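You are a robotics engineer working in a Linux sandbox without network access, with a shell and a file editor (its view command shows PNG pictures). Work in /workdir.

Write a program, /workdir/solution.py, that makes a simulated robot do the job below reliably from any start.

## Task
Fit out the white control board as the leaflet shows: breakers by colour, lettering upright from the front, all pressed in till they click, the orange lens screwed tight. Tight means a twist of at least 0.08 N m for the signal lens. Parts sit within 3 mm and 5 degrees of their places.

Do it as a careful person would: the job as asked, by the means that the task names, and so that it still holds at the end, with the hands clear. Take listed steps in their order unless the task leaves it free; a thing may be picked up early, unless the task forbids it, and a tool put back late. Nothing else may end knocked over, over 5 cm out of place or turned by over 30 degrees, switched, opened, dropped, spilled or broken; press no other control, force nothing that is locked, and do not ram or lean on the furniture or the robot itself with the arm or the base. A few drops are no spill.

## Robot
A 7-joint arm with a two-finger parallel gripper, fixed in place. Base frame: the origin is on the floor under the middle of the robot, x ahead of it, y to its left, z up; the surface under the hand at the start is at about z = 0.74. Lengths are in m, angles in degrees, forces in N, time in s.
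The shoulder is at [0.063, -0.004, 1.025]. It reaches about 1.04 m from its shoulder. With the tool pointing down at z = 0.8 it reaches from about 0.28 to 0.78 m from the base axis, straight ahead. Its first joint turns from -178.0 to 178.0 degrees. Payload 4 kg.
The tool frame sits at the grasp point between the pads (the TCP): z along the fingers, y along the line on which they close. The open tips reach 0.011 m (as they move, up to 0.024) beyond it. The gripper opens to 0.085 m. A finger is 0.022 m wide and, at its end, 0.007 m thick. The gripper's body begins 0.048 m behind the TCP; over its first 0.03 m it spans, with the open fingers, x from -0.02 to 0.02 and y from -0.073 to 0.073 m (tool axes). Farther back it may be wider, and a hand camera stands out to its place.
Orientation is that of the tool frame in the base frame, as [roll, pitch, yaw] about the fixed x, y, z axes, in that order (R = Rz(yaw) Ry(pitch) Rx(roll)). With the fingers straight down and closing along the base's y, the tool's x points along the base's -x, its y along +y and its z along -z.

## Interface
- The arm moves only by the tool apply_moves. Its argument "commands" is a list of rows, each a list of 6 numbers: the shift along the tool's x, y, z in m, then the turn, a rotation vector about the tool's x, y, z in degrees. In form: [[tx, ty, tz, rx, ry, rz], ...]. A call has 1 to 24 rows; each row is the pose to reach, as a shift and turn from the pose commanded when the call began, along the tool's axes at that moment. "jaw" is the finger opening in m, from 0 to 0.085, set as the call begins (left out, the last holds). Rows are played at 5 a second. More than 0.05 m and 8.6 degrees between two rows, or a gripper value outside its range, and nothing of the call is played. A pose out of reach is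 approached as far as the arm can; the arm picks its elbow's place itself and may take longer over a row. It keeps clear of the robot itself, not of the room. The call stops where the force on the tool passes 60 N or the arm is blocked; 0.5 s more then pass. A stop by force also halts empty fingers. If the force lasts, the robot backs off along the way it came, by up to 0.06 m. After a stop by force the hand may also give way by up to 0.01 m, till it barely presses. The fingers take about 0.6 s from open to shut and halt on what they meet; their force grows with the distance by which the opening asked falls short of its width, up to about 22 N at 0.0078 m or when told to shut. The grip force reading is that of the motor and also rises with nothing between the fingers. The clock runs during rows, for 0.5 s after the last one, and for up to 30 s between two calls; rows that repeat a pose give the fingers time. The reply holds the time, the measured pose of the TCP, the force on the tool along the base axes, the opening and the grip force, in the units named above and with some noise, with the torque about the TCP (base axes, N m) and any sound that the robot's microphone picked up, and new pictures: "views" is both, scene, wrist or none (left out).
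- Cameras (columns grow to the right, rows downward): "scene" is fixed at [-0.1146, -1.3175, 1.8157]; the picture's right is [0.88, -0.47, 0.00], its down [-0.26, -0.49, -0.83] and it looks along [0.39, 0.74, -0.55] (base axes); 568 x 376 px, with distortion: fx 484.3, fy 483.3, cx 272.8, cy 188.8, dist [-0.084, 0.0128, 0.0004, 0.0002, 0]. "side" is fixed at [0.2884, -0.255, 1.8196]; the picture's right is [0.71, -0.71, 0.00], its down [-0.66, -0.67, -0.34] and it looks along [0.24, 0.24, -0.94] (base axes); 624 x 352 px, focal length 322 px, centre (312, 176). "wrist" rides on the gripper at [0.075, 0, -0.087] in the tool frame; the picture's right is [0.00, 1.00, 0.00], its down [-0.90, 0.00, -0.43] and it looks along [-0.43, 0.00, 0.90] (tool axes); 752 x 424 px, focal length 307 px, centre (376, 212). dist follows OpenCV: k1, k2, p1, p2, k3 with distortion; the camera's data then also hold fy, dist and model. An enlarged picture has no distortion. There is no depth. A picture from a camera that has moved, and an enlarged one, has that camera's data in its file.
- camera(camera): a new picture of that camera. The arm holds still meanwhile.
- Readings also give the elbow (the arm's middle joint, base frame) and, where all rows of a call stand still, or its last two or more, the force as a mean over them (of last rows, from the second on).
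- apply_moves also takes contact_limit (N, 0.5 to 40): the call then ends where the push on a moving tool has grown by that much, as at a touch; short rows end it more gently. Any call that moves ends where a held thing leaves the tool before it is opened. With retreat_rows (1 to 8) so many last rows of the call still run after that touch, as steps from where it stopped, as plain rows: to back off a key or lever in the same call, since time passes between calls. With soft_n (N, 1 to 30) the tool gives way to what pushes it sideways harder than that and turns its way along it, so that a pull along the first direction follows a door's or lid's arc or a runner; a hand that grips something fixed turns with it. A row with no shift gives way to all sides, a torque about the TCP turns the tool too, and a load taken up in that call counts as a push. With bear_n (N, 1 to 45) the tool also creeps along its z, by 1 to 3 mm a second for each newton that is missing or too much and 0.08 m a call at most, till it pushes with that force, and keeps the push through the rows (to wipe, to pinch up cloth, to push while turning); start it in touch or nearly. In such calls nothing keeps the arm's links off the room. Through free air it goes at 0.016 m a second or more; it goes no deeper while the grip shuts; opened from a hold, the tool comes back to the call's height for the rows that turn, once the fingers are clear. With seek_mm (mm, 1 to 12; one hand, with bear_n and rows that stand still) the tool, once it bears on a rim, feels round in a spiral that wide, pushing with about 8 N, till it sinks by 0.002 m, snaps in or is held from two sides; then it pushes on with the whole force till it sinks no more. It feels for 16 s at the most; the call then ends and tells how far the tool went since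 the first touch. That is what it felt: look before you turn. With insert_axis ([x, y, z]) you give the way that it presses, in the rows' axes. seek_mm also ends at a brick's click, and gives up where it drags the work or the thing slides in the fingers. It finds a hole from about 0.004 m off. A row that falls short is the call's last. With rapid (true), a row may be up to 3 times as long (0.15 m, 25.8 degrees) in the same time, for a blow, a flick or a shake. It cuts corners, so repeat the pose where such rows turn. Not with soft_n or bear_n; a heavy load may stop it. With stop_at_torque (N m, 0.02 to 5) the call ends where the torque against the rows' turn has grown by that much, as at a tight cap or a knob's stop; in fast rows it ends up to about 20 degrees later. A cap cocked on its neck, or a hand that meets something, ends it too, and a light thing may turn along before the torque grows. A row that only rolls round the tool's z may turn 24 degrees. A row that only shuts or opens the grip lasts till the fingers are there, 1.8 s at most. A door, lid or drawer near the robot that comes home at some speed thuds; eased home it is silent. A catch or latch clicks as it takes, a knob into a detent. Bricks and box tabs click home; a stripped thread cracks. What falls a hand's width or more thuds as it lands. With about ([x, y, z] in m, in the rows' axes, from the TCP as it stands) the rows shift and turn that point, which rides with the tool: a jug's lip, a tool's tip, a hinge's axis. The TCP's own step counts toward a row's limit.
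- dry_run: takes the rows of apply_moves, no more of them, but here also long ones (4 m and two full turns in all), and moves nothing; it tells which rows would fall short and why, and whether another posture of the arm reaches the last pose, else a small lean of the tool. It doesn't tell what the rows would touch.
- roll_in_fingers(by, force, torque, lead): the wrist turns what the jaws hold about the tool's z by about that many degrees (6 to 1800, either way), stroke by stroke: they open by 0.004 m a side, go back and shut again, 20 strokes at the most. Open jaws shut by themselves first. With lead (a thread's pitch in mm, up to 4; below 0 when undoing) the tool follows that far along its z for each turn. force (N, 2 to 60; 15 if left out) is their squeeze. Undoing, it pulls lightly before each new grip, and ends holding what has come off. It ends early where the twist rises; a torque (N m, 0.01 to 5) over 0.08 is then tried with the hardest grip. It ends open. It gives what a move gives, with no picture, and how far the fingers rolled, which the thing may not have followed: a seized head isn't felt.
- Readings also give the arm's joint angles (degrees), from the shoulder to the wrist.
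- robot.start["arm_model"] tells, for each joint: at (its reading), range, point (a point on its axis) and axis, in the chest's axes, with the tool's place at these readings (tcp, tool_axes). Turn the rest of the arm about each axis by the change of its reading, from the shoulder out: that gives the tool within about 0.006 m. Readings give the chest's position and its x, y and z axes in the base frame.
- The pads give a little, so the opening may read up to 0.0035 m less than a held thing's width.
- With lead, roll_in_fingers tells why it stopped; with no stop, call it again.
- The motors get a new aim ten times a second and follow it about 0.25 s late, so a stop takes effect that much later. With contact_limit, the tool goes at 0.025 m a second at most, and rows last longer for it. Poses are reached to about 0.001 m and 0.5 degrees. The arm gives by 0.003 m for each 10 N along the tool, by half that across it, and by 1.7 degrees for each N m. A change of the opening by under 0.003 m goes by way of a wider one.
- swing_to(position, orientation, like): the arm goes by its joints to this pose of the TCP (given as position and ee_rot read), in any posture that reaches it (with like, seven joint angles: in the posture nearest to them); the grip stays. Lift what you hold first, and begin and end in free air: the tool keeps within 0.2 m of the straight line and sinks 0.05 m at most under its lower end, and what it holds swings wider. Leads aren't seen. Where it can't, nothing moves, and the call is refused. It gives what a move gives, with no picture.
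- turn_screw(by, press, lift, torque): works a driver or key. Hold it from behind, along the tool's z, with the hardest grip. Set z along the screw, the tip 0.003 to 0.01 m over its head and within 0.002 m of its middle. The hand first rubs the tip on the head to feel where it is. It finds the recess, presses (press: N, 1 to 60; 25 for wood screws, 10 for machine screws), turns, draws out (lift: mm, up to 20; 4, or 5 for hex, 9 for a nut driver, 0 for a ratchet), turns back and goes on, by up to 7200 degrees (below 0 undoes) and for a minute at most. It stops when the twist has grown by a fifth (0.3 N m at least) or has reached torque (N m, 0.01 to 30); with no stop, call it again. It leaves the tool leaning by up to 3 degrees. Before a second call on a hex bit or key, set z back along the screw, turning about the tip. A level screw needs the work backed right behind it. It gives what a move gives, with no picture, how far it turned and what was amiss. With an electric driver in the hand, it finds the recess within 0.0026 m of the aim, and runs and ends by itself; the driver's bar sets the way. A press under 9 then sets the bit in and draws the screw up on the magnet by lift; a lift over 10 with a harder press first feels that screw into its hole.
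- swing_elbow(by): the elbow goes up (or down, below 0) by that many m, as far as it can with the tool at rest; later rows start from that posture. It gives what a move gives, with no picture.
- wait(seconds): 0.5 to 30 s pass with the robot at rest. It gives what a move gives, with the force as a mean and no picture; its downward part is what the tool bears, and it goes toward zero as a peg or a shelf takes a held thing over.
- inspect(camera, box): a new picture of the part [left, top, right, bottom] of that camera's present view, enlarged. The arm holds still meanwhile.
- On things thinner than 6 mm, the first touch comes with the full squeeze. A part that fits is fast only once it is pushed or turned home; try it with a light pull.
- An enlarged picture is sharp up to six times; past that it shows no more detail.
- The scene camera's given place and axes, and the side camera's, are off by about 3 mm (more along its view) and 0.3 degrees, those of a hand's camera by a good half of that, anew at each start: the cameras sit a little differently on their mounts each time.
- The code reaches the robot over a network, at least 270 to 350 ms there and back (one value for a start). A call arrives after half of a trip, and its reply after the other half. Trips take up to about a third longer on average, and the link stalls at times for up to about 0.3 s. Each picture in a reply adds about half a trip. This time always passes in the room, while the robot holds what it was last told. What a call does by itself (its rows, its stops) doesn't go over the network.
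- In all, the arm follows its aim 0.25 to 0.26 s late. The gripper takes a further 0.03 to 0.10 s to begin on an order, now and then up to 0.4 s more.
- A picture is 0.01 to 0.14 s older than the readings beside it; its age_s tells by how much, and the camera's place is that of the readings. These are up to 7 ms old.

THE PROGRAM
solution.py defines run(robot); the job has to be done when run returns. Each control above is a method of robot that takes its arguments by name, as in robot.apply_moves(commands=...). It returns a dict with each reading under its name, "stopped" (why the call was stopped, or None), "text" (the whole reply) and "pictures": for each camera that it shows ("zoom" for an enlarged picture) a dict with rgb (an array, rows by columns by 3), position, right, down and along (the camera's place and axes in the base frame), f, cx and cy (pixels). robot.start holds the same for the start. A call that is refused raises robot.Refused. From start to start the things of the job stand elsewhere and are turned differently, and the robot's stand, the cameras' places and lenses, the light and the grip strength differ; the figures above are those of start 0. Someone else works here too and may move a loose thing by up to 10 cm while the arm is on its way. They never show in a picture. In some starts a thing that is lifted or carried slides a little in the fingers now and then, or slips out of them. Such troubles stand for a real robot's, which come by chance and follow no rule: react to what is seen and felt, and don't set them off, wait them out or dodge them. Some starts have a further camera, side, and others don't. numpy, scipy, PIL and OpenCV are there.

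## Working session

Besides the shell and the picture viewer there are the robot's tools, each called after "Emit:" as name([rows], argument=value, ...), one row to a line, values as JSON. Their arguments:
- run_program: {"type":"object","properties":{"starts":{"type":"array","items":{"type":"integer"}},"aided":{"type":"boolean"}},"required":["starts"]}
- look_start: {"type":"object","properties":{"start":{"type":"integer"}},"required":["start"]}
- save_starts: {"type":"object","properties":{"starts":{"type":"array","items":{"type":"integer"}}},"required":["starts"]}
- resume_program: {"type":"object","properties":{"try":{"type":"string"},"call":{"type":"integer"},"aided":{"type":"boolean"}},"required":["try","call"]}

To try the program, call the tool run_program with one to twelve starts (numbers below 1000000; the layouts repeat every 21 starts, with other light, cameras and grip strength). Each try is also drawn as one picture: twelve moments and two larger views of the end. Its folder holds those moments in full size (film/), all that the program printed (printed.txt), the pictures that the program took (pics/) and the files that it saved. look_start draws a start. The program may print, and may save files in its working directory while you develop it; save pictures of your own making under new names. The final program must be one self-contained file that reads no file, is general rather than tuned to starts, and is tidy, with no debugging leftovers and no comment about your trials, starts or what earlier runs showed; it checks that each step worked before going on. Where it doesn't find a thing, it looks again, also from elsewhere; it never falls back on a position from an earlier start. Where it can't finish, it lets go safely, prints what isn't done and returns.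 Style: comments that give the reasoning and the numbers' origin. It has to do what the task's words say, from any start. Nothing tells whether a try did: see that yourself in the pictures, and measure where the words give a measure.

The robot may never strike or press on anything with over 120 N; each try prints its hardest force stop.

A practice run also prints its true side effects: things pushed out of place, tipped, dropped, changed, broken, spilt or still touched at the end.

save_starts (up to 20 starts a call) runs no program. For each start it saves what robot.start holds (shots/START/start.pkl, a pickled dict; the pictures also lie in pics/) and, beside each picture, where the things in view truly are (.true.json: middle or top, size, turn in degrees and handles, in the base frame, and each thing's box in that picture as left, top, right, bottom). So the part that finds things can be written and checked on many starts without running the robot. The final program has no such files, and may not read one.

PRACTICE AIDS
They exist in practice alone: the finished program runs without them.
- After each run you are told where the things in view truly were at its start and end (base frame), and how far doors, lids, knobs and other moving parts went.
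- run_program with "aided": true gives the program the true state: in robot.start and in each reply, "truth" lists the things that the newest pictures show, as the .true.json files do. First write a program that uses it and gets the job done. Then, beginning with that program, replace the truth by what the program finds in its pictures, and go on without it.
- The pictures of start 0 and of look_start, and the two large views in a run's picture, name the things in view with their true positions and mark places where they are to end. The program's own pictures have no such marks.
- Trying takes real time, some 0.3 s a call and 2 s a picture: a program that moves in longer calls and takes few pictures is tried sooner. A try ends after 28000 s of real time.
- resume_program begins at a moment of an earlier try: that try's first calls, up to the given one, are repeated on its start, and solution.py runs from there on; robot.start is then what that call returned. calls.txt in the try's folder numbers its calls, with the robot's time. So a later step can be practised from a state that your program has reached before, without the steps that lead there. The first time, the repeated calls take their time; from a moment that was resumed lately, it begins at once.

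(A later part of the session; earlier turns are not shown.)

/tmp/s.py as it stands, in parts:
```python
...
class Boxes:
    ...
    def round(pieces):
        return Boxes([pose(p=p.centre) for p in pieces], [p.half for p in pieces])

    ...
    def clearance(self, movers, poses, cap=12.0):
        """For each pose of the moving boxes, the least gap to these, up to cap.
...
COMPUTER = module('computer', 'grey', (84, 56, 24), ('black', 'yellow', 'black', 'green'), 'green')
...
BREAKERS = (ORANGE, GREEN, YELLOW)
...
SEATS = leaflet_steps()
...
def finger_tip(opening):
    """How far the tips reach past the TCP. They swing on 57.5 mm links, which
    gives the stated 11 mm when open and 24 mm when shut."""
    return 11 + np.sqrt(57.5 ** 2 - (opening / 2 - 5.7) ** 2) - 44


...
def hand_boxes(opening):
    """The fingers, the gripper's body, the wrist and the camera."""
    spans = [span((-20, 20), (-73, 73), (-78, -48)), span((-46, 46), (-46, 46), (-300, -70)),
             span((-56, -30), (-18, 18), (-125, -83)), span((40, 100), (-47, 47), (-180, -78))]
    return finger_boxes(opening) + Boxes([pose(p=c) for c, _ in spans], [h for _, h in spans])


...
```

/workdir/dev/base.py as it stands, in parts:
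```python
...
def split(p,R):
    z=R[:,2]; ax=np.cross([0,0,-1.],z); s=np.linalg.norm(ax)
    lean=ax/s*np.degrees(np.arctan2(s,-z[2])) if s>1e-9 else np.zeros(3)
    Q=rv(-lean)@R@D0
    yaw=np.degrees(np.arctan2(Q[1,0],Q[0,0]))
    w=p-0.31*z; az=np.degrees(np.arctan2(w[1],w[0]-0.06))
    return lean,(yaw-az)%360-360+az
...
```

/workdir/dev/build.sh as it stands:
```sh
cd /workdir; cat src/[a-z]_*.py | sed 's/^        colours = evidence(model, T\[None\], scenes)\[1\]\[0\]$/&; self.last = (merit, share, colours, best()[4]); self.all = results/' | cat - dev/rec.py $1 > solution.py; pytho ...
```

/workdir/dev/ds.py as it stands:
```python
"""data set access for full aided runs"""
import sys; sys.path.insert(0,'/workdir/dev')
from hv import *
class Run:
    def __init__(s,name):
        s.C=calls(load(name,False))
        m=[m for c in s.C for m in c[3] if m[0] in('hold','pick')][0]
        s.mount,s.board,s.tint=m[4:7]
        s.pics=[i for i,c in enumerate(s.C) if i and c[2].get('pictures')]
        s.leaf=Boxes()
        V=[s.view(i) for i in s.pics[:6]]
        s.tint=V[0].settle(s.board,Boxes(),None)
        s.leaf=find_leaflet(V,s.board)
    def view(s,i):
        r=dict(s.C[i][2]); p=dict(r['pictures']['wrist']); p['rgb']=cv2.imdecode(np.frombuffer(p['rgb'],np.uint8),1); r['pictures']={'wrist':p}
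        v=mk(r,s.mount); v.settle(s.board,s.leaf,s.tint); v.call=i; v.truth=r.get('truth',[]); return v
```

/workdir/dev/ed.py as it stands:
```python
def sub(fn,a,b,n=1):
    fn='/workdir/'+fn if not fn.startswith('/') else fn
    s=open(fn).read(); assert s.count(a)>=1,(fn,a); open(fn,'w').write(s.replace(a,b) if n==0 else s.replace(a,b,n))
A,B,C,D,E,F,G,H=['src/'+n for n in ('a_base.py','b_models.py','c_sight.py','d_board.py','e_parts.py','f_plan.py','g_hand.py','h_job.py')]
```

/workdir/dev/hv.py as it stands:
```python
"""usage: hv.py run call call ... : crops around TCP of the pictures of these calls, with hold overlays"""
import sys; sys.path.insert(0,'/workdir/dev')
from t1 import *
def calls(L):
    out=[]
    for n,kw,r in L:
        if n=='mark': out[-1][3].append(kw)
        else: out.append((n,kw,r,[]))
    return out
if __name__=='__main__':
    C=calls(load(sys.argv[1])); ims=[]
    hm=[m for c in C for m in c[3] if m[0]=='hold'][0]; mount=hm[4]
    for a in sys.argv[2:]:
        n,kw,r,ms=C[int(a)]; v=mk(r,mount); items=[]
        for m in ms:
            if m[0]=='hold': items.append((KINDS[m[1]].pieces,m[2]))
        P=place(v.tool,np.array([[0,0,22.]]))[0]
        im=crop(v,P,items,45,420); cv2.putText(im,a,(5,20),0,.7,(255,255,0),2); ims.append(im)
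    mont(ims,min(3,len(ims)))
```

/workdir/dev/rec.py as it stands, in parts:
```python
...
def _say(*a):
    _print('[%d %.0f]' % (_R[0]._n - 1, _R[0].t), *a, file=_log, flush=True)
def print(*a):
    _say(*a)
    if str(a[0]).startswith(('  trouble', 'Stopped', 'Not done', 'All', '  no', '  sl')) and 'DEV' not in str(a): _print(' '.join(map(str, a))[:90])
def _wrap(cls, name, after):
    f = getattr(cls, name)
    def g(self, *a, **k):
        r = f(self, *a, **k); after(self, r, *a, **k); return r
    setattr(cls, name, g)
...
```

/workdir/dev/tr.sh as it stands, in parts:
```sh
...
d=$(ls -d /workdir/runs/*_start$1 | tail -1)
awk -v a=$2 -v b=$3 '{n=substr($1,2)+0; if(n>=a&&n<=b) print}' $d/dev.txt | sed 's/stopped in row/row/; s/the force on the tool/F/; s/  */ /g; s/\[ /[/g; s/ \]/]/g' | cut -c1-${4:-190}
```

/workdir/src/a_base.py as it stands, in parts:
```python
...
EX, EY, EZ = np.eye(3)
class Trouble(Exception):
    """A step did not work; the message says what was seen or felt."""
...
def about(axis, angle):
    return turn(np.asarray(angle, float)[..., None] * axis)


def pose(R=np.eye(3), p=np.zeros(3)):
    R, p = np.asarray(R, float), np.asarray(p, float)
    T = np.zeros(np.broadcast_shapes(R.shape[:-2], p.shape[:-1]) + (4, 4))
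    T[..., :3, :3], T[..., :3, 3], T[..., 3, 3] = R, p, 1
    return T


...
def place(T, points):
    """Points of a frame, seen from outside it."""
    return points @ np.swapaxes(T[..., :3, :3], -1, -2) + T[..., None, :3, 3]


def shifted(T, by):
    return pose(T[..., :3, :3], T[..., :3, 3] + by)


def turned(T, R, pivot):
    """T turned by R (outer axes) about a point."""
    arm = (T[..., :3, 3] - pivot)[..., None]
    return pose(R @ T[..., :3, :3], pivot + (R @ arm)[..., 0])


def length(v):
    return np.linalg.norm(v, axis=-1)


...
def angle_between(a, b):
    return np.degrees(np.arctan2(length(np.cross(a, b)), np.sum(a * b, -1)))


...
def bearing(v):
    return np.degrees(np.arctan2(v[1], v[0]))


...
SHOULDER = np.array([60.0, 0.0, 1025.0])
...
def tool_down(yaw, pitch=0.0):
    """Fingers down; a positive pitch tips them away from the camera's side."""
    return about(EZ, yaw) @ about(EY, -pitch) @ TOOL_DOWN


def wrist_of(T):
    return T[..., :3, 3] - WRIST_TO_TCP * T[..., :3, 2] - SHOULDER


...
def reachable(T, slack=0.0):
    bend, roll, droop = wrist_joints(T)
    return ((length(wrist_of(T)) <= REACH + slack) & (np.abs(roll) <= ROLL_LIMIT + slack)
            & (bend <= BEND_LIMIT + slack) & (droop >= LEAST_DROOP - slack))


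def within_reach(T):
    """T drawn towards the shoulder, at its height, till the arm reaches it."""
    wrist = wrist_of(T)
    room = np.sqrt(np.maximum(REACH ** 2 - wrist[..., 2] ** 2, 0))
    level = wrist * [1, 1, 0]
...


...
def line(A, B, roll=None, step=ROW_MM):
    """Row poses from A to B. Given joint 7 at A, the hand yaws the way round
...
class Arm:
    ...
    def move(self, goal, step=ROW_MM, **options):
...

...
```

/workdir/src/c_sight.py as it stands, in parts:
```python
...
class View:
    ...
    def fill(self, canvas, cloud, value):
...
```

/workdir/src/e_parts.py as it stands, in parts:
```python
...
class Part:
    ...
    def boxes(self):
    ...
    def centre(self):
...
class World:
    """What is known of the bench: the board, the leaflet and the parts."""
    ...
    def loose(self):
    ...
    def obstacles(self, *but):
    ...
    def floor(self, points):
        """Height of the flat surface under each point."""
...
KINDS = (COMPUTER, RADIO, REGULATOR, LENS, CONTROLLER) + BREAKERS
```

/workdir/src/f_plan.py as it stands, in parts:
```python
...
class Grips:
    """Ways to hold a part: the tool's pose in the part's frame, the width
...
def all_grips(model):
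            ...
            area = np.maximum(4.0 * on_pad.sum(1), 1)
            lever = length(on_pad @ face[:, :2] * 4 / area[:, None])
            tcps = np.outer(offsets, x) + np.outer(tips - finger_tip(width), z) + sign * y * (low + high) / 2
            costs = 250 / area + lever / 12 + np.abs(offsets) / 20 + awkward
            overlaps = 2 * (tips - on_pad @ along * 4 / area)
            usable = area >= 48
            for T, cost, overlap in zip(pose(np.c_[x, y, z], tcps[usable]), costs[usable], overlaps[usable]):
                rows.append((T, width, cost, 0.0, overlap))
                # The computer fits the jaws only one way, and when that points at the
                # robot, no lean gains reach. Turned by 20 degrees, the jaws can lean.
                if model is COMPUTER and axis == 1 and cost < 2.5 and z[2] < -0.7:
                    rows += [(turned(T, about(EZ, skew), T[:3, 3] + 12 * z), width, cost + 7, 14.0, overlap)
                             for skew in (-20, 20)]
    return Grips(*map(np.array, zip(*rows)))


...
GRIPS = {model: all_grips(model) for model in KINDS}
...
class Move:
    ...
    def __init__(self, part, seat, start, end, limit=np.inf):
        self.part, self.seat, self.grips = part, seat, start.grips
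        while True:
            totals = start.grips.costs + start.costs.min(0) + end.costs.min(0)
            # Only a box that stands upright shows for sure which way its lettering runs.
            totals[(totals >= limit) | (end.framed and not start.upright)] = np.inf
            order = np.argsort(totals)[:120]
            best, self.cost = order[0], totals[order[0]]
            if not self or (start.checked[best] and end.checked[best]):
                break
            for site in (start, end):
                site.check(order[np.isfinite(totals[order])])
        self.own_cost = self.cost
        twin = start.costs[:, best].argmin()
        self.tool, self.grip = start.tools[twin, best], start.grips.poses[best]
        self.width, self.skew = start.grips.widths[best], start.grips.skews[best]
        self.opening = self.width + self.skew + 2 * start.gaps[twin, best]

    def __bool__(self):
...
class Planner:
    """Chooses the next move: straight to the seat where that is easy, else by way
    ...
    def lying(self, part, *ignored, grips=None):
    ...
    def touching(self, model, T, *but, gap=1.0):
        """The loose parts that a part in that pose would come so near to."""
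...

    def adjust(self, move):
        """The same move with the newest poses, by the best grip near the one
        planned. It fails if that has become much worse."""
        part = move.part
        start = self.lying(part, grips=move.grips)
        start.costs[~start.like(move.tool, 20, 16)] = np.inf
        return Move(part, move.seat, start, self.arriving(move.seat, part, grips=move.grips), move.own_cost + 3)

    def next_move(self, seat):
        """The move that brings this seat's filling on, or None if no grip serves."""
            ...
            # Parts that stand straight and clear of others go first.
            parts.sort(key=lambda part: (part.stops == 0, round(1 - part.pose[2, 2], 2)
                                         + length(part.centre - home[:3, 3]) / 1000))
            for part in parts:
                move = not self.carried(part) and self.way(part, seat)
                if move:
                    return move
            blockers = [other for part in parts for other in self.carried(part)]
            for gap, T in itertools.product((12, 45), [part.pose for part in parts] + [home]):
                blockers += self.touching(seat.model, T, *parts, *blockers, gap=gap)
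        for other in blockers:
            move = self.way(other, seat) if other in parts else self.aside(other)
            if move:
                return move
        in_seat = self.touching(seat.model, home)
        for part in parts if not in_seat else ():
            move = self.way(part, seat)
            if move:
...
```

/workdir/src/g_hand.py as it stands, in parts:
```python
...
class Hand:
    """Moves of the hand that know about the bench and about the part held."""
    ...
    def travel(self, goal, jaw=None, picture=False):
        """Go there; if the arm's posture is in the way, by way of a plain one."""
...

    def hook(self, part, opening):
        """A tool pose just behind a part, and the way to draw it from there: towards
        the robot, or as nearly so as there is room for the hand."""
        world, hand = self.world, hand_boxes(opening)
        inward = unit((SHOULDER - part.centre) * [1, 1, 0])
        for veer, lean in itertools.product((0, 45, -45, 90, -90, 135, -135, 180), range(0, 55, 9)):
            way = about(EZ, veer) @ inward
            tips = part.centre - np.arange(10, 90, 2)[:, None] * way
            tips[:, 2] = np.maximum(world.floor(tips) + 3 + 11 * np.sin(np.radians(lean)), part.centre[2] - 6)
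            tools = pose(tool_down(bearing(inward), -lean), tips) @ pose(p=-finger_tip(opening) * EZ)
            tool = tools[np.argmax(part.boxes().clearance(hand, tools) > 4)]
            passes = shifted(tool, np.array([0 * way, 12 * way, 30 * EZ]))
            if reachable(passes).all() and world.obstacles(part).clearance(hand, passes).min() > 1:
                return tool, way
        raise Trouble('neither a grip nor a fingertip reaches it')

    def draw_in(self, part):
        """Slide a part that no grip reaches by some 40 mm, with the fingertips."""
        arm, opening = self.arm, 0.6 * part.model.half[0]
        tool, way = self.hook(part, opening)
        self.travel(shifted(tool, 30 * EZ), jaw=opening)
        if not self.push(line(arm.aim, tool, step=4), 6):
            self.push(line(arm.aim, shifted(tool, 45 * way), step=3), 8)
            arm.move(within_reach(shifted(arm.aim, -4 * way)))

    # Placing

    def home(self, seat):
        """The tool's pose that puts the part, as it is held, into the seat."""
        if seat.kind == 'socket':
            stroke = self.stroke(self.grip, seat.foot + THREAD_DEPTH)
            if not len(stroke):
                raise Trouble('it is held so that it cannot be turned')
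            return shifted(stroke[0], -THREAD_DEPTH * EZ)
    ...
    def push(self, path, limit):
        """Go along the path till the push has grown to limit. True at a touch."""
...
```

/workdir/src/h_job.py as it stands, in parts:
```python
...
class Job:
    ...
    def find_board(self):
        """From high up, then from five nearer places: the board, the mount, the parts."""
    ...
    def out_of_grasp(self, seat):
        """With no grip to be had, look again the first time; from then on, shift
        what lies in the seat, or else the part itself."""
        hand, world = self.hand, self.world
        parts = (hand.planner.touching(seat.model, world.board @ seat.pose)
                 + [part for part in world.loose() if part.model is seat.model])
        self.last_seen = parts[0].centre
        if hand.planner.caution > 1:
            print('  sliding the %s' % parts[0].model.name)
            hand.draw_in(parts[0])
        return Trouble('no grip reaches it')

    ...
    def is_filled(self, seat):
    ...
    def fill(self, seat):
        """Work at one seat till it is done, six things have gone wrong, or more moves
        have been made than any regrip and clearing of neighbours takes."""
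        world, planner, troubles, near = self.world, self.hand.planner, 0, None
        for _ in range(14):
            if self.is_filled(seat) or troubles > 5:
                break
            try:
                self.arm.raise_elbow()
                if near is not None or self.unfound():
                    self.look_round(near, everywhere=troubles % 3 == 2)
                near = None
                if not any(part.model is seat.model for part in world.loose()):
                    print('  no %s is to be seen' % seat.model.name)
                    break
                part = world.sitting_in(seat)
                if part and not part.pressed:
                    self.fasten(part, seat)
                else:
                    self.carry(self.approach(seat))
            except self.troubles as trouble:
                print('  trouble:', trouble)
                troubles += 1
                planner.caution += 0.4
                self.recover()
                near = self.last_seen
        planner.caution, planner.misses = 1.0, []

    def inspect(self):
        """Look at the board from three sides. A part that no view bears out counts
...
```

```bash
cd /workdir/dev; python3 - <<'EOF'
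from ed import *
s=open('/workdir/'+G).read()
a=s.index('    def hook(self, part, opening):'); b=s.index('    # Placing')
new='''    def hook(self, part, opening):
        """A tool pose with the fingertips just behind a part, and the way to push it
        from there: the most promising slide for which the hand has room."""
        world, hand = self.world, hand_boxes(opening)
        yaw = bearing(SHOULDER - part.centre)
        for (way, spot), lean in itertools.product(self.planner.slides(part), range(0, 55, 9)):
            tips = spot - np.arange(10, 90, 2)[:, None] * way
            tips[:, 2] = np.maximum(world.floor(tips) + 3 + 11 * np.sin(np.radians(lean)), part.centre[2] - 6)
            tools = pose(tool_down(yaw, -lean), tips) @ pose(p=-finger_tip(opening) * EZ)
            tool = tools[np.argmax(part.boxes().clearance(hand, tools) > 4)]
            passes = shifted(tool, np.array([0 * way, 20 * way, 30 * EZ]))
            if reachable(passes).all() and world.obstacles(part).clearance(hand, passes).min() > 1:
                return tool, way
        raise Trouble('neither a grip nor a fingertip reaches it')

    def slide(self, part):
        """Push a part that no grip reaches some 40 mm along the bench."""
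        arm = self.arm
        tool, way = self.hook(part, 0)
        self.travel(shifted(tool, 30 * EZ), jaw=0)
        if not self.push(line(arm.aim, tool, step=4), 6):
            self.push(within_reach(line(arm.aim, shifted(tool, 45 * way), step=3)), 8)
            arm.move(within_reach(shifted(arm.aim, -4 * way)))

'''
open('/workdir/'+G,'w').write(s[:a]+new+s[b:])
sub(G,'def hook(self, part, opening):','def hook(self, part):')
sub(G,'''with the fingertips just behind''','with the shut fingertips just behind')
sub(G,'''and the way to push it
        from there: the most promising slide for which the hand has room."""
        world, hand = self.world, hand_boxes(opening)
''','''and the way to
        push it from there: the most promising slide for which the hand has room."""
        world, hand = self.world, hand_boxes(0)
''')
sub(G,'tips) @ pose(p=-finger_tip(opening) * EZ)','tips) @ pose(p=-finger_tip(0) * EZ)')
sub(G,'self.hook(part, 0)','self.hook(part)')
sub(H,'hand.draw_in(parts[0])','hand.slide(parts[0])')
sub(F,'''    def adjust(self, move):''','''    def slides(self, part):
        """Ways to push a part, as (direction, spot to push through). Those come first
        that leave it easiest to reach without running it into something; a little
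        chance keeps a push that has failed from being repeated."""
        world, model, rated = self.world, part.model, []
        grips = (model.twins[:, None] @ GRIPS[model].poses).reshape(-1, 4, 4)[::7]
        for angle, side in itertools.product(range(0, 360, 30), (0,) if model.is_round else (0, 1, -1)):
            way, left = about(EZ, angle).T[:2]
            spot = part.centre + 0.6 * side * (model.cloud @ (left @ part.pose[:3, :3])).max() * left
            # Pushed near one end, it goes less far and turns by some 30 degrees.
            after = shifted(turned(part.pose, about(EZ, -30 * side), part.centre), (25 if side else 40) * way)
            tools = after @ grips
            stretch = length(wrist_of(tools[tools[:, 2, 2] < -0.7])).min(initial=999)
            blocked = world.obstacles(part).clearance(model.boxes, shifted(after, 3 * EZ)[None])[0] < 0
            rated.append((stretch + 80 * blocked + world.rng.uniform(0, 20), way, spot))
        return [entry[1:] for entry in sorted(rated, key=lambda entry: entry[0])]

    def adjust(self, move):''')
sub(F,'''                # The computer fits the jaws only one way, and when that points at the
                # robot, no lean gains reach. Turned by 20 degrees, the jaws can lean.
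                if model is COMPUTER and axis == 1 and cost < 2.5 and z[2] < -0.7:
                    rows += [(turned(T, about(EZ, skew), T[:3, 3] + 12 * z), width, cost + 7, 14.0, overlap)
                             for skew in (-20, 20)]
''','''                # The computer fits the jaws only one way, and when that points at the
                # robot, no lean gains reach. Set askew, the jaws can lean; each degree
                # takes 0.7 mm more of their opening, which allows for 26.
                if model is COMPUTER and axis == 1 and cost < 2.5 and z[2] < -0.7:
                    rows += [(turned(T, about(EZ, skew), T[:3, 3] + 12 * z), width,
                              cost + 0.35 * abs(skew), round(0.7 * abs(skew)), overlap) for skew in (-26, -20, 20, 26)]
''')
sub(F,'''        self.opening = self.width + self.skew + 2 * start.gaps[twin, best]
''','''        self.opening = min(self.width + self.skew + 2 * start.gaps[twin, best], 85)
''')
sub(F,'''            for gap, T in itertools.product((12, 45), [part.pose for part in parts] + [home]):
''','''            in_reach = [part.pose for part in parts if np.isfinite(self.lying(part).costs).any()]
            for gap, T in itertools.product((12, 45), in_reach and in_reach + [home]):
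''')
sub(H,'''        """Work at one seat till it is done, six things have gone wrong, or more moves
        have been made than any regrip and clearing of neighbours takes."""''','''        """Work at one seat till it is done. Going on without it would break the order,
        so it is given up only after twelve troubles, or far more moves than any
        regrip and clearing of neighbours takes."""''')
sub(H,'''        for _ in range(14):
            if self.is_filled(seat) or troubles > 5:''','''        for _ in range(28):
            if self.is_filled(seat) or troubles == 12:''')
sub(H,'planner.caution += 0.4','planner.caution = min(1 + 0.4 * troubles, 3)')
EOF
cat > t23.py <<'EOF'
from ds import *
R=Run('024_start87')
ms=[(i,m) for i,c in enumerate(R.C) for m in c[3] if m[0]=='world']
for i,m in [ms[k] for k in (0,1,2,3,5)]:
    W=World(R.board,R.leaf); W.parts=[Part(KINDS[k],T,[]) for k,T,s in m[1]]
    h=Hand(None,W,None,None); P=h.planner; part=[p for p in W.parts if p.model is COMPUTER][0]
    t=time.time(); mv=P.next_move(SEATS[0]); print(i,mv and (str(mv.seat),round(mv.own_cost,1),mv.skew,mv.opening),'%.1fs'%(time.time()-t))
    for k in range(3):
        t=time.time(); tool,way=h.hook(part); print('    way %.0f'%bearing(way),'tip',(place(tool,finger_tip(0)*EZ[None])[0]-part.centre).round(),'lean %.0f'%angle_between(tool[:3,2],-EZ),'%.1fs'%(time.time()-t))
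EOF
python3 t23.py
```

```text
21 ('computer for the bench at (-170, 200)', np.float64(18.9), np.float64(18.0), 85) 1.4s
    way -120 tip [50. 29. -6.] lean 27 0.0s
    way -150 tip [71.  9. -6.] lean 27 0.0s
    way 150 tip [ 36. -49.  -2.] lean 18 0.0s
28 ('computer for the bench at (-170, 200)', np.float64(19.0), np.float64(18.0), 85) 1.4s
    way 150 tip [ 36. -49.   0.] lean 18 0.0s
    way 150 tip [ 36. -49.   0.] lean 18 0.0s
    way 150 tip [ 36. -49.   0.] lean 18 0.0s
72 None 0.1s
    way 180 tip [46. 29. -6.] lean 18 0.0s
    way 180 tip [46. 29. -6.] lean 18 0.0s
    way 180 tip [46. 29. -6.] lean 18 0.0s
79 None 0.1s
    way 180 tip [54. 28. -6.] lean 18 0.0s
    way -150 tip [21. 47. -6.] lean 18 0.0s
    way 180 tip [54. 28. -6.] lean 18 0.0s
339 ('computer for the bench at (-170, 300)', np.float64(19.2), np.float64(18.0), 85) 1.8s
    way 180 tip [68. 25. -6.] lean 18 0.0s
    way -150 tip [23. 48. -6.] lean 18 0.0s
    way 180 tip [68. 25. -6.] lean 18 0.0s
```

```bash
cd /workdir/dev; python3 - <<'EOF'
from ed import *
sub(F,'''            in_reach = [part.pose for part in parts if np.isfinite(self.lying(part).costs).any()]
            for gap, T in itertools.product((12, 45), in_reach and in_reach + [home]):
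                blockers += self.touching(seat.model, T, *parts, *blockers, gap=gap)
''','''            # Clearing its neighbours away is of no use to a part that is out of reach.
            in_reach = [part.pose for part in parts if np.isfinite(self.lying(part).costs).any()]
            for gap, T in itertools.product((12, 45), in_reach + [home]) if in_reach else ():
                blockers += self.touching(seat.model, T, *parts, *blockers, gap=gap)
''')
EOF
cat > x_slide.py <<'EOF'
_WANT = (0, 1, 3, 4, 8); _slid = {}; _seat = [None]
_g = GRIPS[COMPUTER]; _k = _g.skews == 0
GRIPS[COMPUTER] = Grips(_g.poses[_k], _g.widths[_k], _g.costs[_k], _g.skews[_k], _g.overlaps[_k])
_fill = Job.fill
def _fill2(j, seat):
    _seat[0] = seat
    if SEATS.index(seat) in _WANT: _fill(j, seat); _print('  the seat', SEATS.index(seat), 'FAILED') if not j.is_filled(seat) else None
Job.fill = _fill2
def _work(j):
    j.find_board()
    for seat in SEATS: j.fill(seat)
    j.inspect()
    for seat in SEATS:
        if SEATS.index(seat) not in _WANT:
            p = Part(seat.model, np.eye(4), []); p.seat = seat; j.world.parts.append(p)
Job.work = _work
_next = Planner.next_move
def _next2(p, seat):
    lying = [q for q in p.world.loose() if q.model is seat.model]
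    if _slid.get(seat, 0) < 2 and not (seat.model in BREAKERS and lying[0].pose[2, 2] > 0.7): return None
    return _next(p, seat)
Planner.next_move = _next2
_slide = Hand.slide
def _slide2(h, part):
    _slid[_seat[0]] = _slid.get(_seat[0], 0) + 1
    _say('    SLIDE from', (part.centre - h.world.board[:3, 3]).round(), 'd %.0f' % length((part.centre - SHOULDER)[:2]), 'yaw %.0f tilt %.0f' % (bearing(part.pose[:, 0]), angle_between(part.pose[:3, 2], EZ)))
    _slide(h, part)
Hand.slide = _slide2
_wrap(Hand, 'hook', lambda h, r, part: _say('    SLIDE way %.0f' % bearing(r[1]), 'off %.0f' % np.cross(r[1], place(r[0], finger_tip(0) * EZ[None])[0] - part.centre)[2], 'lean %.0f' % angle_between(r[0][:3, 2], -EZ)))
_p2 = print
def print(*a):
    _say(*a) if 'no grip reaches' in str(a) or 'sliding' in str(a) else _p2(*a)
EOF
bash build.sh dev/x_slide.py
```

```text
2483 solution.py
```

Emit:
run_program(starts=[108,100,97,99], aided=true)

```text
start 108: the program ran to its end; ended at 543 s after 196 calls; force stops 0; side effects: none; picture: runs/025_start108/film.png
truly, at the start (base frame, m): orange breaker middle [0.512, 0.445, 0.77], turned -90.0 degrees; green breaker middle [0.512, -0.065, 0.77], turned -90.0 degrees; yellow breaker middle [0.512, 0.565, 0.77], turned -90.0 degrees; orange breaker middle [0.512, -0.105, 0.77], turned -90.0 degrees; orange breaker middle [0.512, 0.528, 0.771], turned -90.0 degrees; yellow breaker middle [0.512, -0.145, 0.77], turned -90.0 degrees; green breaker middle [0.505, 0.506, 0.763], turned 90.0 degrees; orange breaker middle [0.512, -0.025, 0.77], turned -90.0 degrees; speed controller middle [0.421, 0.209, 0.752], turned 93.0 degrees; speed controller middle [0.604, 0.552, 0.763], turned -14.0 degrees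; speed controller middle [0.628, -0.218, 0.752], turned -176.0 degrees; speed controller middle [0.417, 0.06, 0.752], turned -99.0 degrees; robot computer middle [0.515, 0.653, 0.758], turned -49.0 degrees; voltage regulator middle [0.429, -0.016, 0.75], turned 78.0 degrees; robot radio middle [0.764, -0.124, 0.761], turned 57.0 degrees; signal lens middle [0.685, -0.157, 0.77], turned -160.0 degrees
truly, at the end (base frame, m): orange breaker middle [0.61, 0.249, 0.791], turned -90.0 degrees; green breaker middle [0.512, -0.065, 0.77], turned -90.0 degrees; yellow breaker middle [0.512, 0.565, 0.77], turned -90.0 degrees; orange breaker middle [0.512, -0.105, 0.77], turned -90.0 degrees; orange breaker middle [0.512, 0.528, 0.771], turned -90.0 degrees; yellow breaker middle [0.512, -0.145, 0.77], turned -90.0 degrees; green breaker middle [0.505, 0.506, 0.763], turned 90.0 degrees; orange breaker middle [0.512, -0.025, 0.77], turned -90.0 degrees; speed controller middle [0.421, 0.209, 0.752], turned 93.0 degrees; speed controller middle [0.612, 0.332, 0.772], turned -90.0 degrees; speed controller middle [0.628, -0.218, 0.752], turned -176.0 degrees; speed controller middle [0.417, 0.06, 0.752], turned -99.0 degrees; robot computer middle [0.706, 0.332, 0.772], turned -90.0 degrees; voltage regulator middle [0.706, 0.242, 0.77], turned -90.0 degrees; robot radio middle [0.764, -0.124, 0.761], turned 57.0 degrees; signal lens middle [0.706, 0.067, 0.79], turned 29.0 degrees
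All 16 parts are in.
calls 197 sim 542 real 705 cpu 45

start 100: the program ran to its end; ended at 579 s after 196 calls; force stops 0; side effects: none; picture: runs/025_start100/film.png
truly, at the start (base frame, m): orange breaker middle [0.512, 0.345, 0.77], turned -90.0 degrees; green breaker middle [0.512, -0.165, 0.77], turned -90.0 degrees; yellow breaker middle [0.549, 0.457, 0.756], turned 176.0 degrees; orange breaker middle [0.512, -0.205, 0.77], turned -90.0 degrees; orange breaker middle [0.512, 0.425, 0.77], turned -90.0 degrees; yellow breaker middle [0.512, -0.245, 0.77], turned -90.0 degrees; green breaker middle [0.512, 0.385, 0.77], turned -90.0 degrees; orange breaker middle [0.512, -0.125, 0.77], turned -90.0 degrees; speed controller middle [0.643, 0.499, 0.763], turned -140.0 degrees; speed controller middle [0.596, 0.366, 0.763], turned -68.0 degrees; speed controller middle [0.428, 0.015, 0.752], turned -44.0 degrees; speed controller middle [0.524, -0.326, 0.758], turned -105.0 degrees; robot computer middle [0.748, 0.394, 0.763], turned -45.0 degrees; voltage regulator middle [0.424, -0.128, 0.75], turned 87.0 degrees; robot radio middle [0.607, -0.333, 0.75], turned 148.0 degrees; signal lens middle [0.716, -0.25, 0.77], turned 92.0 degrees
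truly, at the end (base frame, m): orange breaker middle [0.61, 0.149, 0.791], turned -90.0 degrees; green breaker middle [0.512, -0.165, 0.77], turned -90.0 degrees; yellow breaker middle [0.549, 0.457, 0.756], turned 177.0 degrees; orange breaker middle [0.512, -0.205, 0.77], turned -90.0 degrees; orange breaker middle [0.512, 0.425, 0.77], turned -90.0 degrees; yellow breaker middle [0.512, -0.245, 0.77], turned -90.0 degrees; green breaker middle [0.512, 0.385, 0.77], turned -90.0 degrees; orange breaker middle [0.512, -0.125, 0.77], turned -90.0 degrees; speed controller middle [0.643, 0.499, 0.763], turned -140.0 degrees; speed controller middle [0.612, 0.232, 0.772], turned -90.0 degrees; speed controller middle [0.428, 0.015, 0.752], turned -44.0 degrees; speed controller middle [0.524, -0.326, 0.758], turned -105.0 degrees; robot computer middle [0.706, 0.232, 0.772], turned -90.0 degrees; voltage regulator middle [0.706, 0.142, 0.77], turned -90.0 degrees; robot radio middle [0.607, -0.333, 0.75], turned 148.0 degrees; signal lens middle [0.706, -0.033, 0.79], turned -94.0 degrees
All 16 parts are in.
calls 197 sim 579 real 760 cpu 49

start 97: the program ran to its end; ended at 555 s after 197 calls; force stops 0; side effects: none; picture: runs/025_start97/film.png
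truly, at the start (base frame, m): orange breaker middle [0.512, 0.245, 0.77], turned -90.0 degrees; green breaker middle [0.512, -0.265, 0.77], turned -90.0 degrees; yellow breaker middle [0.512, 0.365, 0.77], turned -90.0 degrees; orange breaker middle [0.512, -0.305, 0.77], turned -90.0 degrees; orange breaker middle [0.512, 0.325, 0.77], turned -90.0 degrees; yellow breaker middle [0.532, -0.412, 0.745], turned -141.0 degrees; green breaker middle [0.512, 0.285, 0.77], turned -90.0 degrees; orange breaker middle [0.512, -0.225, 0.77], turned -90.0 degrees; speed controller middle [0.447, 0.375, 0.759], turned 55.0 degrees; speed controller middle [0.62, 0.372, 0.763], turned 10.0 degrees; speed controller middle [0.416, -0.136, 0.752], turned 143.0 degrees; speed controller middle [0.587, -0.435, 0.752], turned 106.0 degrees; robot computer middle [0.768, 0.307, 0.763], turned 105.0 degrees; voltage regulator middle [0.682, -0.218, 0.761], turned 133.0 degrees; robot radio middle [0.485, -0.433, 0.75], turned 127.0 degrees; signal lens middle [0.64, -0.345, 0.77], turned -90.0 degrees
truly, at the end (base frame, m): orange breaker middle [0.61, 0.049, 0.791], turned -90.0 degrees; green breaker middle [0.512, -0.265, 0.77], turned -90.0 degrees; yellow breaker middle [0.512, 0.365, 0.77], turned -90.0 degrees; orange breaker middle [0.512, -0.305, 0.77], turned -90.0 degrees; orange breaker middle [0.512, 0.325, 0.77], turned -90.0 degrees; yellow breaker middle [0.532, -0.412, 0.745], turned -141.0 degrees; green breaker middle [0.512, 0.285, 0.77], turned -90.0 degrees; orange breaker middle [0.512, -0.225, 0.77], turned -90.0 degrees; speed controller middle [0.447, 0.375, 0.759], turned 55.0 degrees; speed controller middle [0.612, 0.132, 0.772], turned 90.0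 degrees; speed controller middle [0.398, -0.142, 0.752], turned 137.0 degrees; speed controller middle [0.587, -0.435, 0.752], turned 106.0 degrees; robot computer middle [0.706, 0.132, 0.772], turned -90.0 degrees; voltage regulator middle [0.706, 0.042, 0.77], turned -90.0 degrees; robot radio middle [0.485, -0.433, 0.75], turned 127.0 degrees; signal lens middle [0.706, -0.133, 0.79], turned 89.0 degrees
  trouble: stopped in row 7: the held thing left the tool; the commanded pose is now the m
All 16 parts are in.
calls 198 sim 554 real 734 cpu 43

start 99: the program ran to its end; ended at 591 s after 210 calls; force stops 0; side effects: none; picture: runs/025_start99/film.png
truly, at the start (base frame, m): orange breaker middle [0.512, 0.145, 0.77], turned -90.0 degrees; green breaker middle [0.512, -0.368, 0.771], turned -90.0 degrees; yellow breaker middle [0.512, 0.265, 0.77], turned -90.0 degrees; orange breaker middle [0.512, -0.405, 0.77], turned -90.0 degrees; orange breaker middle [0.512, 0.225, 0.77], turned -90.0 degrees; yellow breaker middle [0.512, -0.445, 0.77], turned -90.0 degrees; green breaker middle [0.512, 0.185, 0.77], turned -90.0 degrees; orange breaker middle [0.517, -0.346, 0.763], turned -90.0 degrees; speed controller middle [0.619, 0.147, 0.763], turned 84.0 degrees; speed controller middle [0.521, 0.324, 0.758], turned -180.0 degrees; speed controller middle [0.445, -0.511, 0.752], turned -4.0 degrees; speed controller middle [0.692, -0.486, 0.763], turned 81.0 degrees; robot computer middle [0.744, 0.258, 0.763], turned -141.0 degrees; voltage regulator middle [0.812, -0.458, 0.75], turned 106.0 degrees; robot radio middle [0.773, -0.357, 0.761], turned -53.0 degrees; signal lens middle [0.623, -0.43, 0.77], turned 68.0 degrees
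truly, at the end (base frame, m): orange breaker middle [0.61, -0.051, 0.791], turned -90.0 degrees; green breaker middle [0.512, -0.37, 0.772], turned -90.0 degrees; yellow breaker middle [0.512, 0.265, 0.77], turned -90.0 degrees; orange breaker middle [0.512, -0.405, 0.77], turned -90.0 degrees; orange breaker middle [0.512, 0.225, 0.77], turned -90.0 degrees; yellow breaker middle [0.512, -0.445, 0.77], turned -90.0 degrees; green breaker middle [0.512, 0.185, 0.77], turned -90.0 degrees; orange breaker middle [0.482, -0.348, 0.756], turned -56.0 degrees; speed controller middle [0.612, 0.032, 0.772], turned 90.0 degrees; speed controller middle [0.521, 0.325, 0.758], turned 180.0 degrees; speed controller middle [0.445, -0.511, 0.752], turned -4.0 degrees; speed controller middle [0.692, -0.486, 0.763], turned 81.0 degrees; robot computer middle [0.706, 0.032, 0.772], turned -90.0 degrees; voltage regulator middle [0.706, -0.058, 0.77], turned -90.0 degrees; robot radio middle [0.774, -0.357, 0.761], turned -53.0 degrees; signal lens middle [0.706, -0.233, 0.79], turned -118.0 degrees
All 16 parts are in.
calls 211 sim 590 real 796 cpu 55
```

```bash
cd /workdir; for s in 108 100 97 99; do echo == $s; grep "SLIDE\|for the" runs/025_start$s/dev.txt | sed 's/^\[[0-9]* [0-9]*\] *//; s/SLIDE //; s/ for the / > /; s/ at (.*//' | tr '\n' '|' | sed 's/|from/\nfrom/g' | cut -c1-170; echo; done
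```

```text
== 108
from [-65. 443.  -1.] d 796 yaw -49 tilt 9|way 150 off 24 lean 18
from [-88. 465.  -7.] d 801 yaw -57 tilt 0|way -120 off 29 lean 27|computer > frame
from [-151. -226.   -9.] d 369 yaw 78 tilt 0|way -120 off -0 lean 0
from [-165. -261.   -9.] d 359 yaw 76 tilt 0|way 180 off 0 lean 0|regulator > frame
from [ 105. -367.   11.] d 644 yaw -150 tilt 0|way 150 off -0 lean 0
from [  75. -356.   11.] d 613 yaw -37 tilt 0|way 150 off 0 lean 0|signal lens > socket
from [ 24. 342.   3.] d 775 yaw 166 tilt 0|way -120 off 23 lean 27
from [  9. 321.   3.] d 749 yaw 139 tilt 0|way -120 off -0 lean 18|speed controller > frame|orange breaker > slot|

== 100
from [168. 284.   4.] d 793 yaw -45 tilt 0|way -120 off -28 lean 27
from [164. 257.   4.] d 776 yaw -27 tilt 0|way 180 off -26 lean 27|computer > bench|computer > frame
from [-156. -238.   -9.] d 386 yaw 87 tilt 0|way 150 off 15 lean 0
from [-179. -221.   -9.] d 359 yaw 56 tilt 0|way -150 off -0 lean 0|regulator > frame
from [ 136. -360.   11.] d 702 yaw 170 tilt 0|way 150 off -0 lean 9
from [ 108. -346.   11.] d 671 yaw -119 tilt 0|way 180 off -0 lean 0|signal lens > socket
from [ 16. 256.   2.] d 649 yaw -68 tilt 0|way -150 off 0 lean 0
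from [-17. 237.   2.] d 611 yaw -58 tilt 0|way 90 off -0 lean 0|speed controller > frame|orange breaker > slot|

== 97
from [188. 297.   4.] d 772 yaw 105 tilt 0|way 120 off 22 lean 18
from [180. 329.   4.] d 778 yaw 97 tilt 0|way -150 off 29 lean 27|computer > frame|computer > frame
from [ 102. -228.    3.] d 659 yaw 133 tilt 0|way 150 off -13 lean 0
from [  67. -219.    3.] d 623 yaw 156 tilt 0|way -150 off 0 lean 0|regulator > frame
from [  60. -355.   11.] d 675 yaw -123 tilt 0|way 150 off 0 lean 0
from [  26. -335.   11.] d 636 yaw -124 tilt 0|way 180 off -0 lean 0|signal lens > socket
from [ 40. 362.   3.] d 672 yaw 10 tilt 0|way 150 off -21 lean 9
from [-164. -146.   -9.] d 381 yaw 143 tilt 0|way 180 off -0 lean 0|speed controller > frame|orange breaker > slot|

== 99
from [164. 348.   3.] d 731 yaw -141 tilt 0|way 180 off -0 lean 18
from [128. 346.   4.] d 696 yaw -142 tilt 0|way 180 off -0 lean 18|computer > frame
from [ 232. -368.   -9.] d 880 yaw 106 tilt 0|way 120 off -12 lean 45
from [ 214. -341.   -9.] d 851 yaw 115 tilt 0|way -60 off -11 lean 36|regulator > frame
from [  43. -340.   11.] d 708 yaw 66 tilt 0|way 120 off -0 lean 9
from [  27. -310.   11.] d 677 yaw -7 tilt 0|way 150 off 0 lean 9|signal lens > socket
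from [ 39. 237.   2.] d 578 yaw 84 tilt 0|way 150 off -23 lean 0
from [ 18. 237.   2.] d 557 yaw 108 tilt 0|way 180 off -0 lean 0|speed controller > frame
from [ -63. -259.    6.] d 575 yaw 180 tilt 56|way 180 off -0 lean 9|orange breaker > slot|
```

```bash
cd /workdir; bash dev/build.sh; cat > dev/chk.py <<'EOF'
"""order and troubles of the tries of a run, from printed/dev logs"""
import sys,glob,re
for d in sorted(glob.glob('/workdir/runs/%s_start*'%sys.argv[1])):
    import os
    f=d+'/dev.txt' if os.path.exists(d+'/dev.txt') else d+'/printed.txt'
    L=[re.sub(r'^\[\d+ \d+\] ','',l.rstrip()) for l in open(f)]
    seq=[l for l in L if re.match(r'\w.* for the (frame|slot|socket)',l) and 'on the way' not in l]
    code=''.join({'co':'C','re':'R','ra':'A','si':'L','sp':'s','or':'o','gr':'g','ye':'y'}[l[:2]] for l in seq)
    ok=re.fullmatch('C+R+A+L+s+o+g+y+',code) is not None
    lens=[l.strip() for l in L if 'the lens: wound' in l]
    other=[l.strip()[:60] for l in L if l.startswith('  ') and not l.startswith('   ') and 'the lens: wound' not in l]
    print(d.split('_start')[1],'order ok' if ok else 'ORDER '+code,lens[-1][10:45] if lens else '',other)
EOF
python3 dev/chk.py 024 | cut -c1-330
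```

```text
2451 solution.py
85 order ok wound 728 h 0.3 twist 0.23 True [] ['it was pressed computer True', "it was felt in speed controller ['snap']", "it was felt in orange breaker ['snap']", 'it was pressed green breaker True']
86 order ok wound 721 h 0.4 twist 0.16 True [] ['it was pressed yellow breaker True']
87 ORDER RALssssooooggyyC wound 731 h -0.3 twist 0.15 True [] ['trouble: no grip reaches it', 'sliding the computer', 'trouble: no grip reaches it', 'sliding the computer', 'trouble: no grip reaches it', 'sliding the computer', 'trouble: no grip reaches it', 'sliding the computer', 'trouble: no grip reaches it', 'sliding the com
88 order ok wound 734 h 0.7 twist 0.23 True [] ['trouble: stopped in row 13: the held thing left the tool; th', 'it stopped -0.4 mm short without a click; lifting it to meas', 'it was pressed regulator True', "it was felt in speed controller ['snap']", 'trouble: the fingers shut to 23 mm, not 34', "it was felt in speed controlle
89 order ok wound 722 h -0.8 twist 0.16 True [] ["it was felt in computer ['snap']", "it was felt in regulator ['snap']", "it was felt in speed controller ['snap']", 'trouble: it is held so that the hand would be in the way']
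90 order ok wound 747 h -2.8 twist 0.20 True [] ["it was felt in computer ['snap']", "it was felt in regulator ['snap']", "it was felt in radio ['snap']", "it was felt in speed controller ['snap']"]
91 order ok wound 854 h -2.0 twist 0.21 True [] ["it was felt in regulator ['snap']", "it was felt in radio ['snap']", "it was felt in speed controller ['snap']", 'it stopped 0.7 mm short without a click; lifting it to measu']
92 order ok wound 728 h -0.5 twist 0.19 True [] []
93 order ok wound 753 h -0.1 twist 0.17 True [] ["it was felt in speed controller ['snap']"]
94 order ok wound 729 h -1.1 twist 0.16 True [] ["it was felt in computer ['snap']", "it was felt in radio ['snap']"]
```

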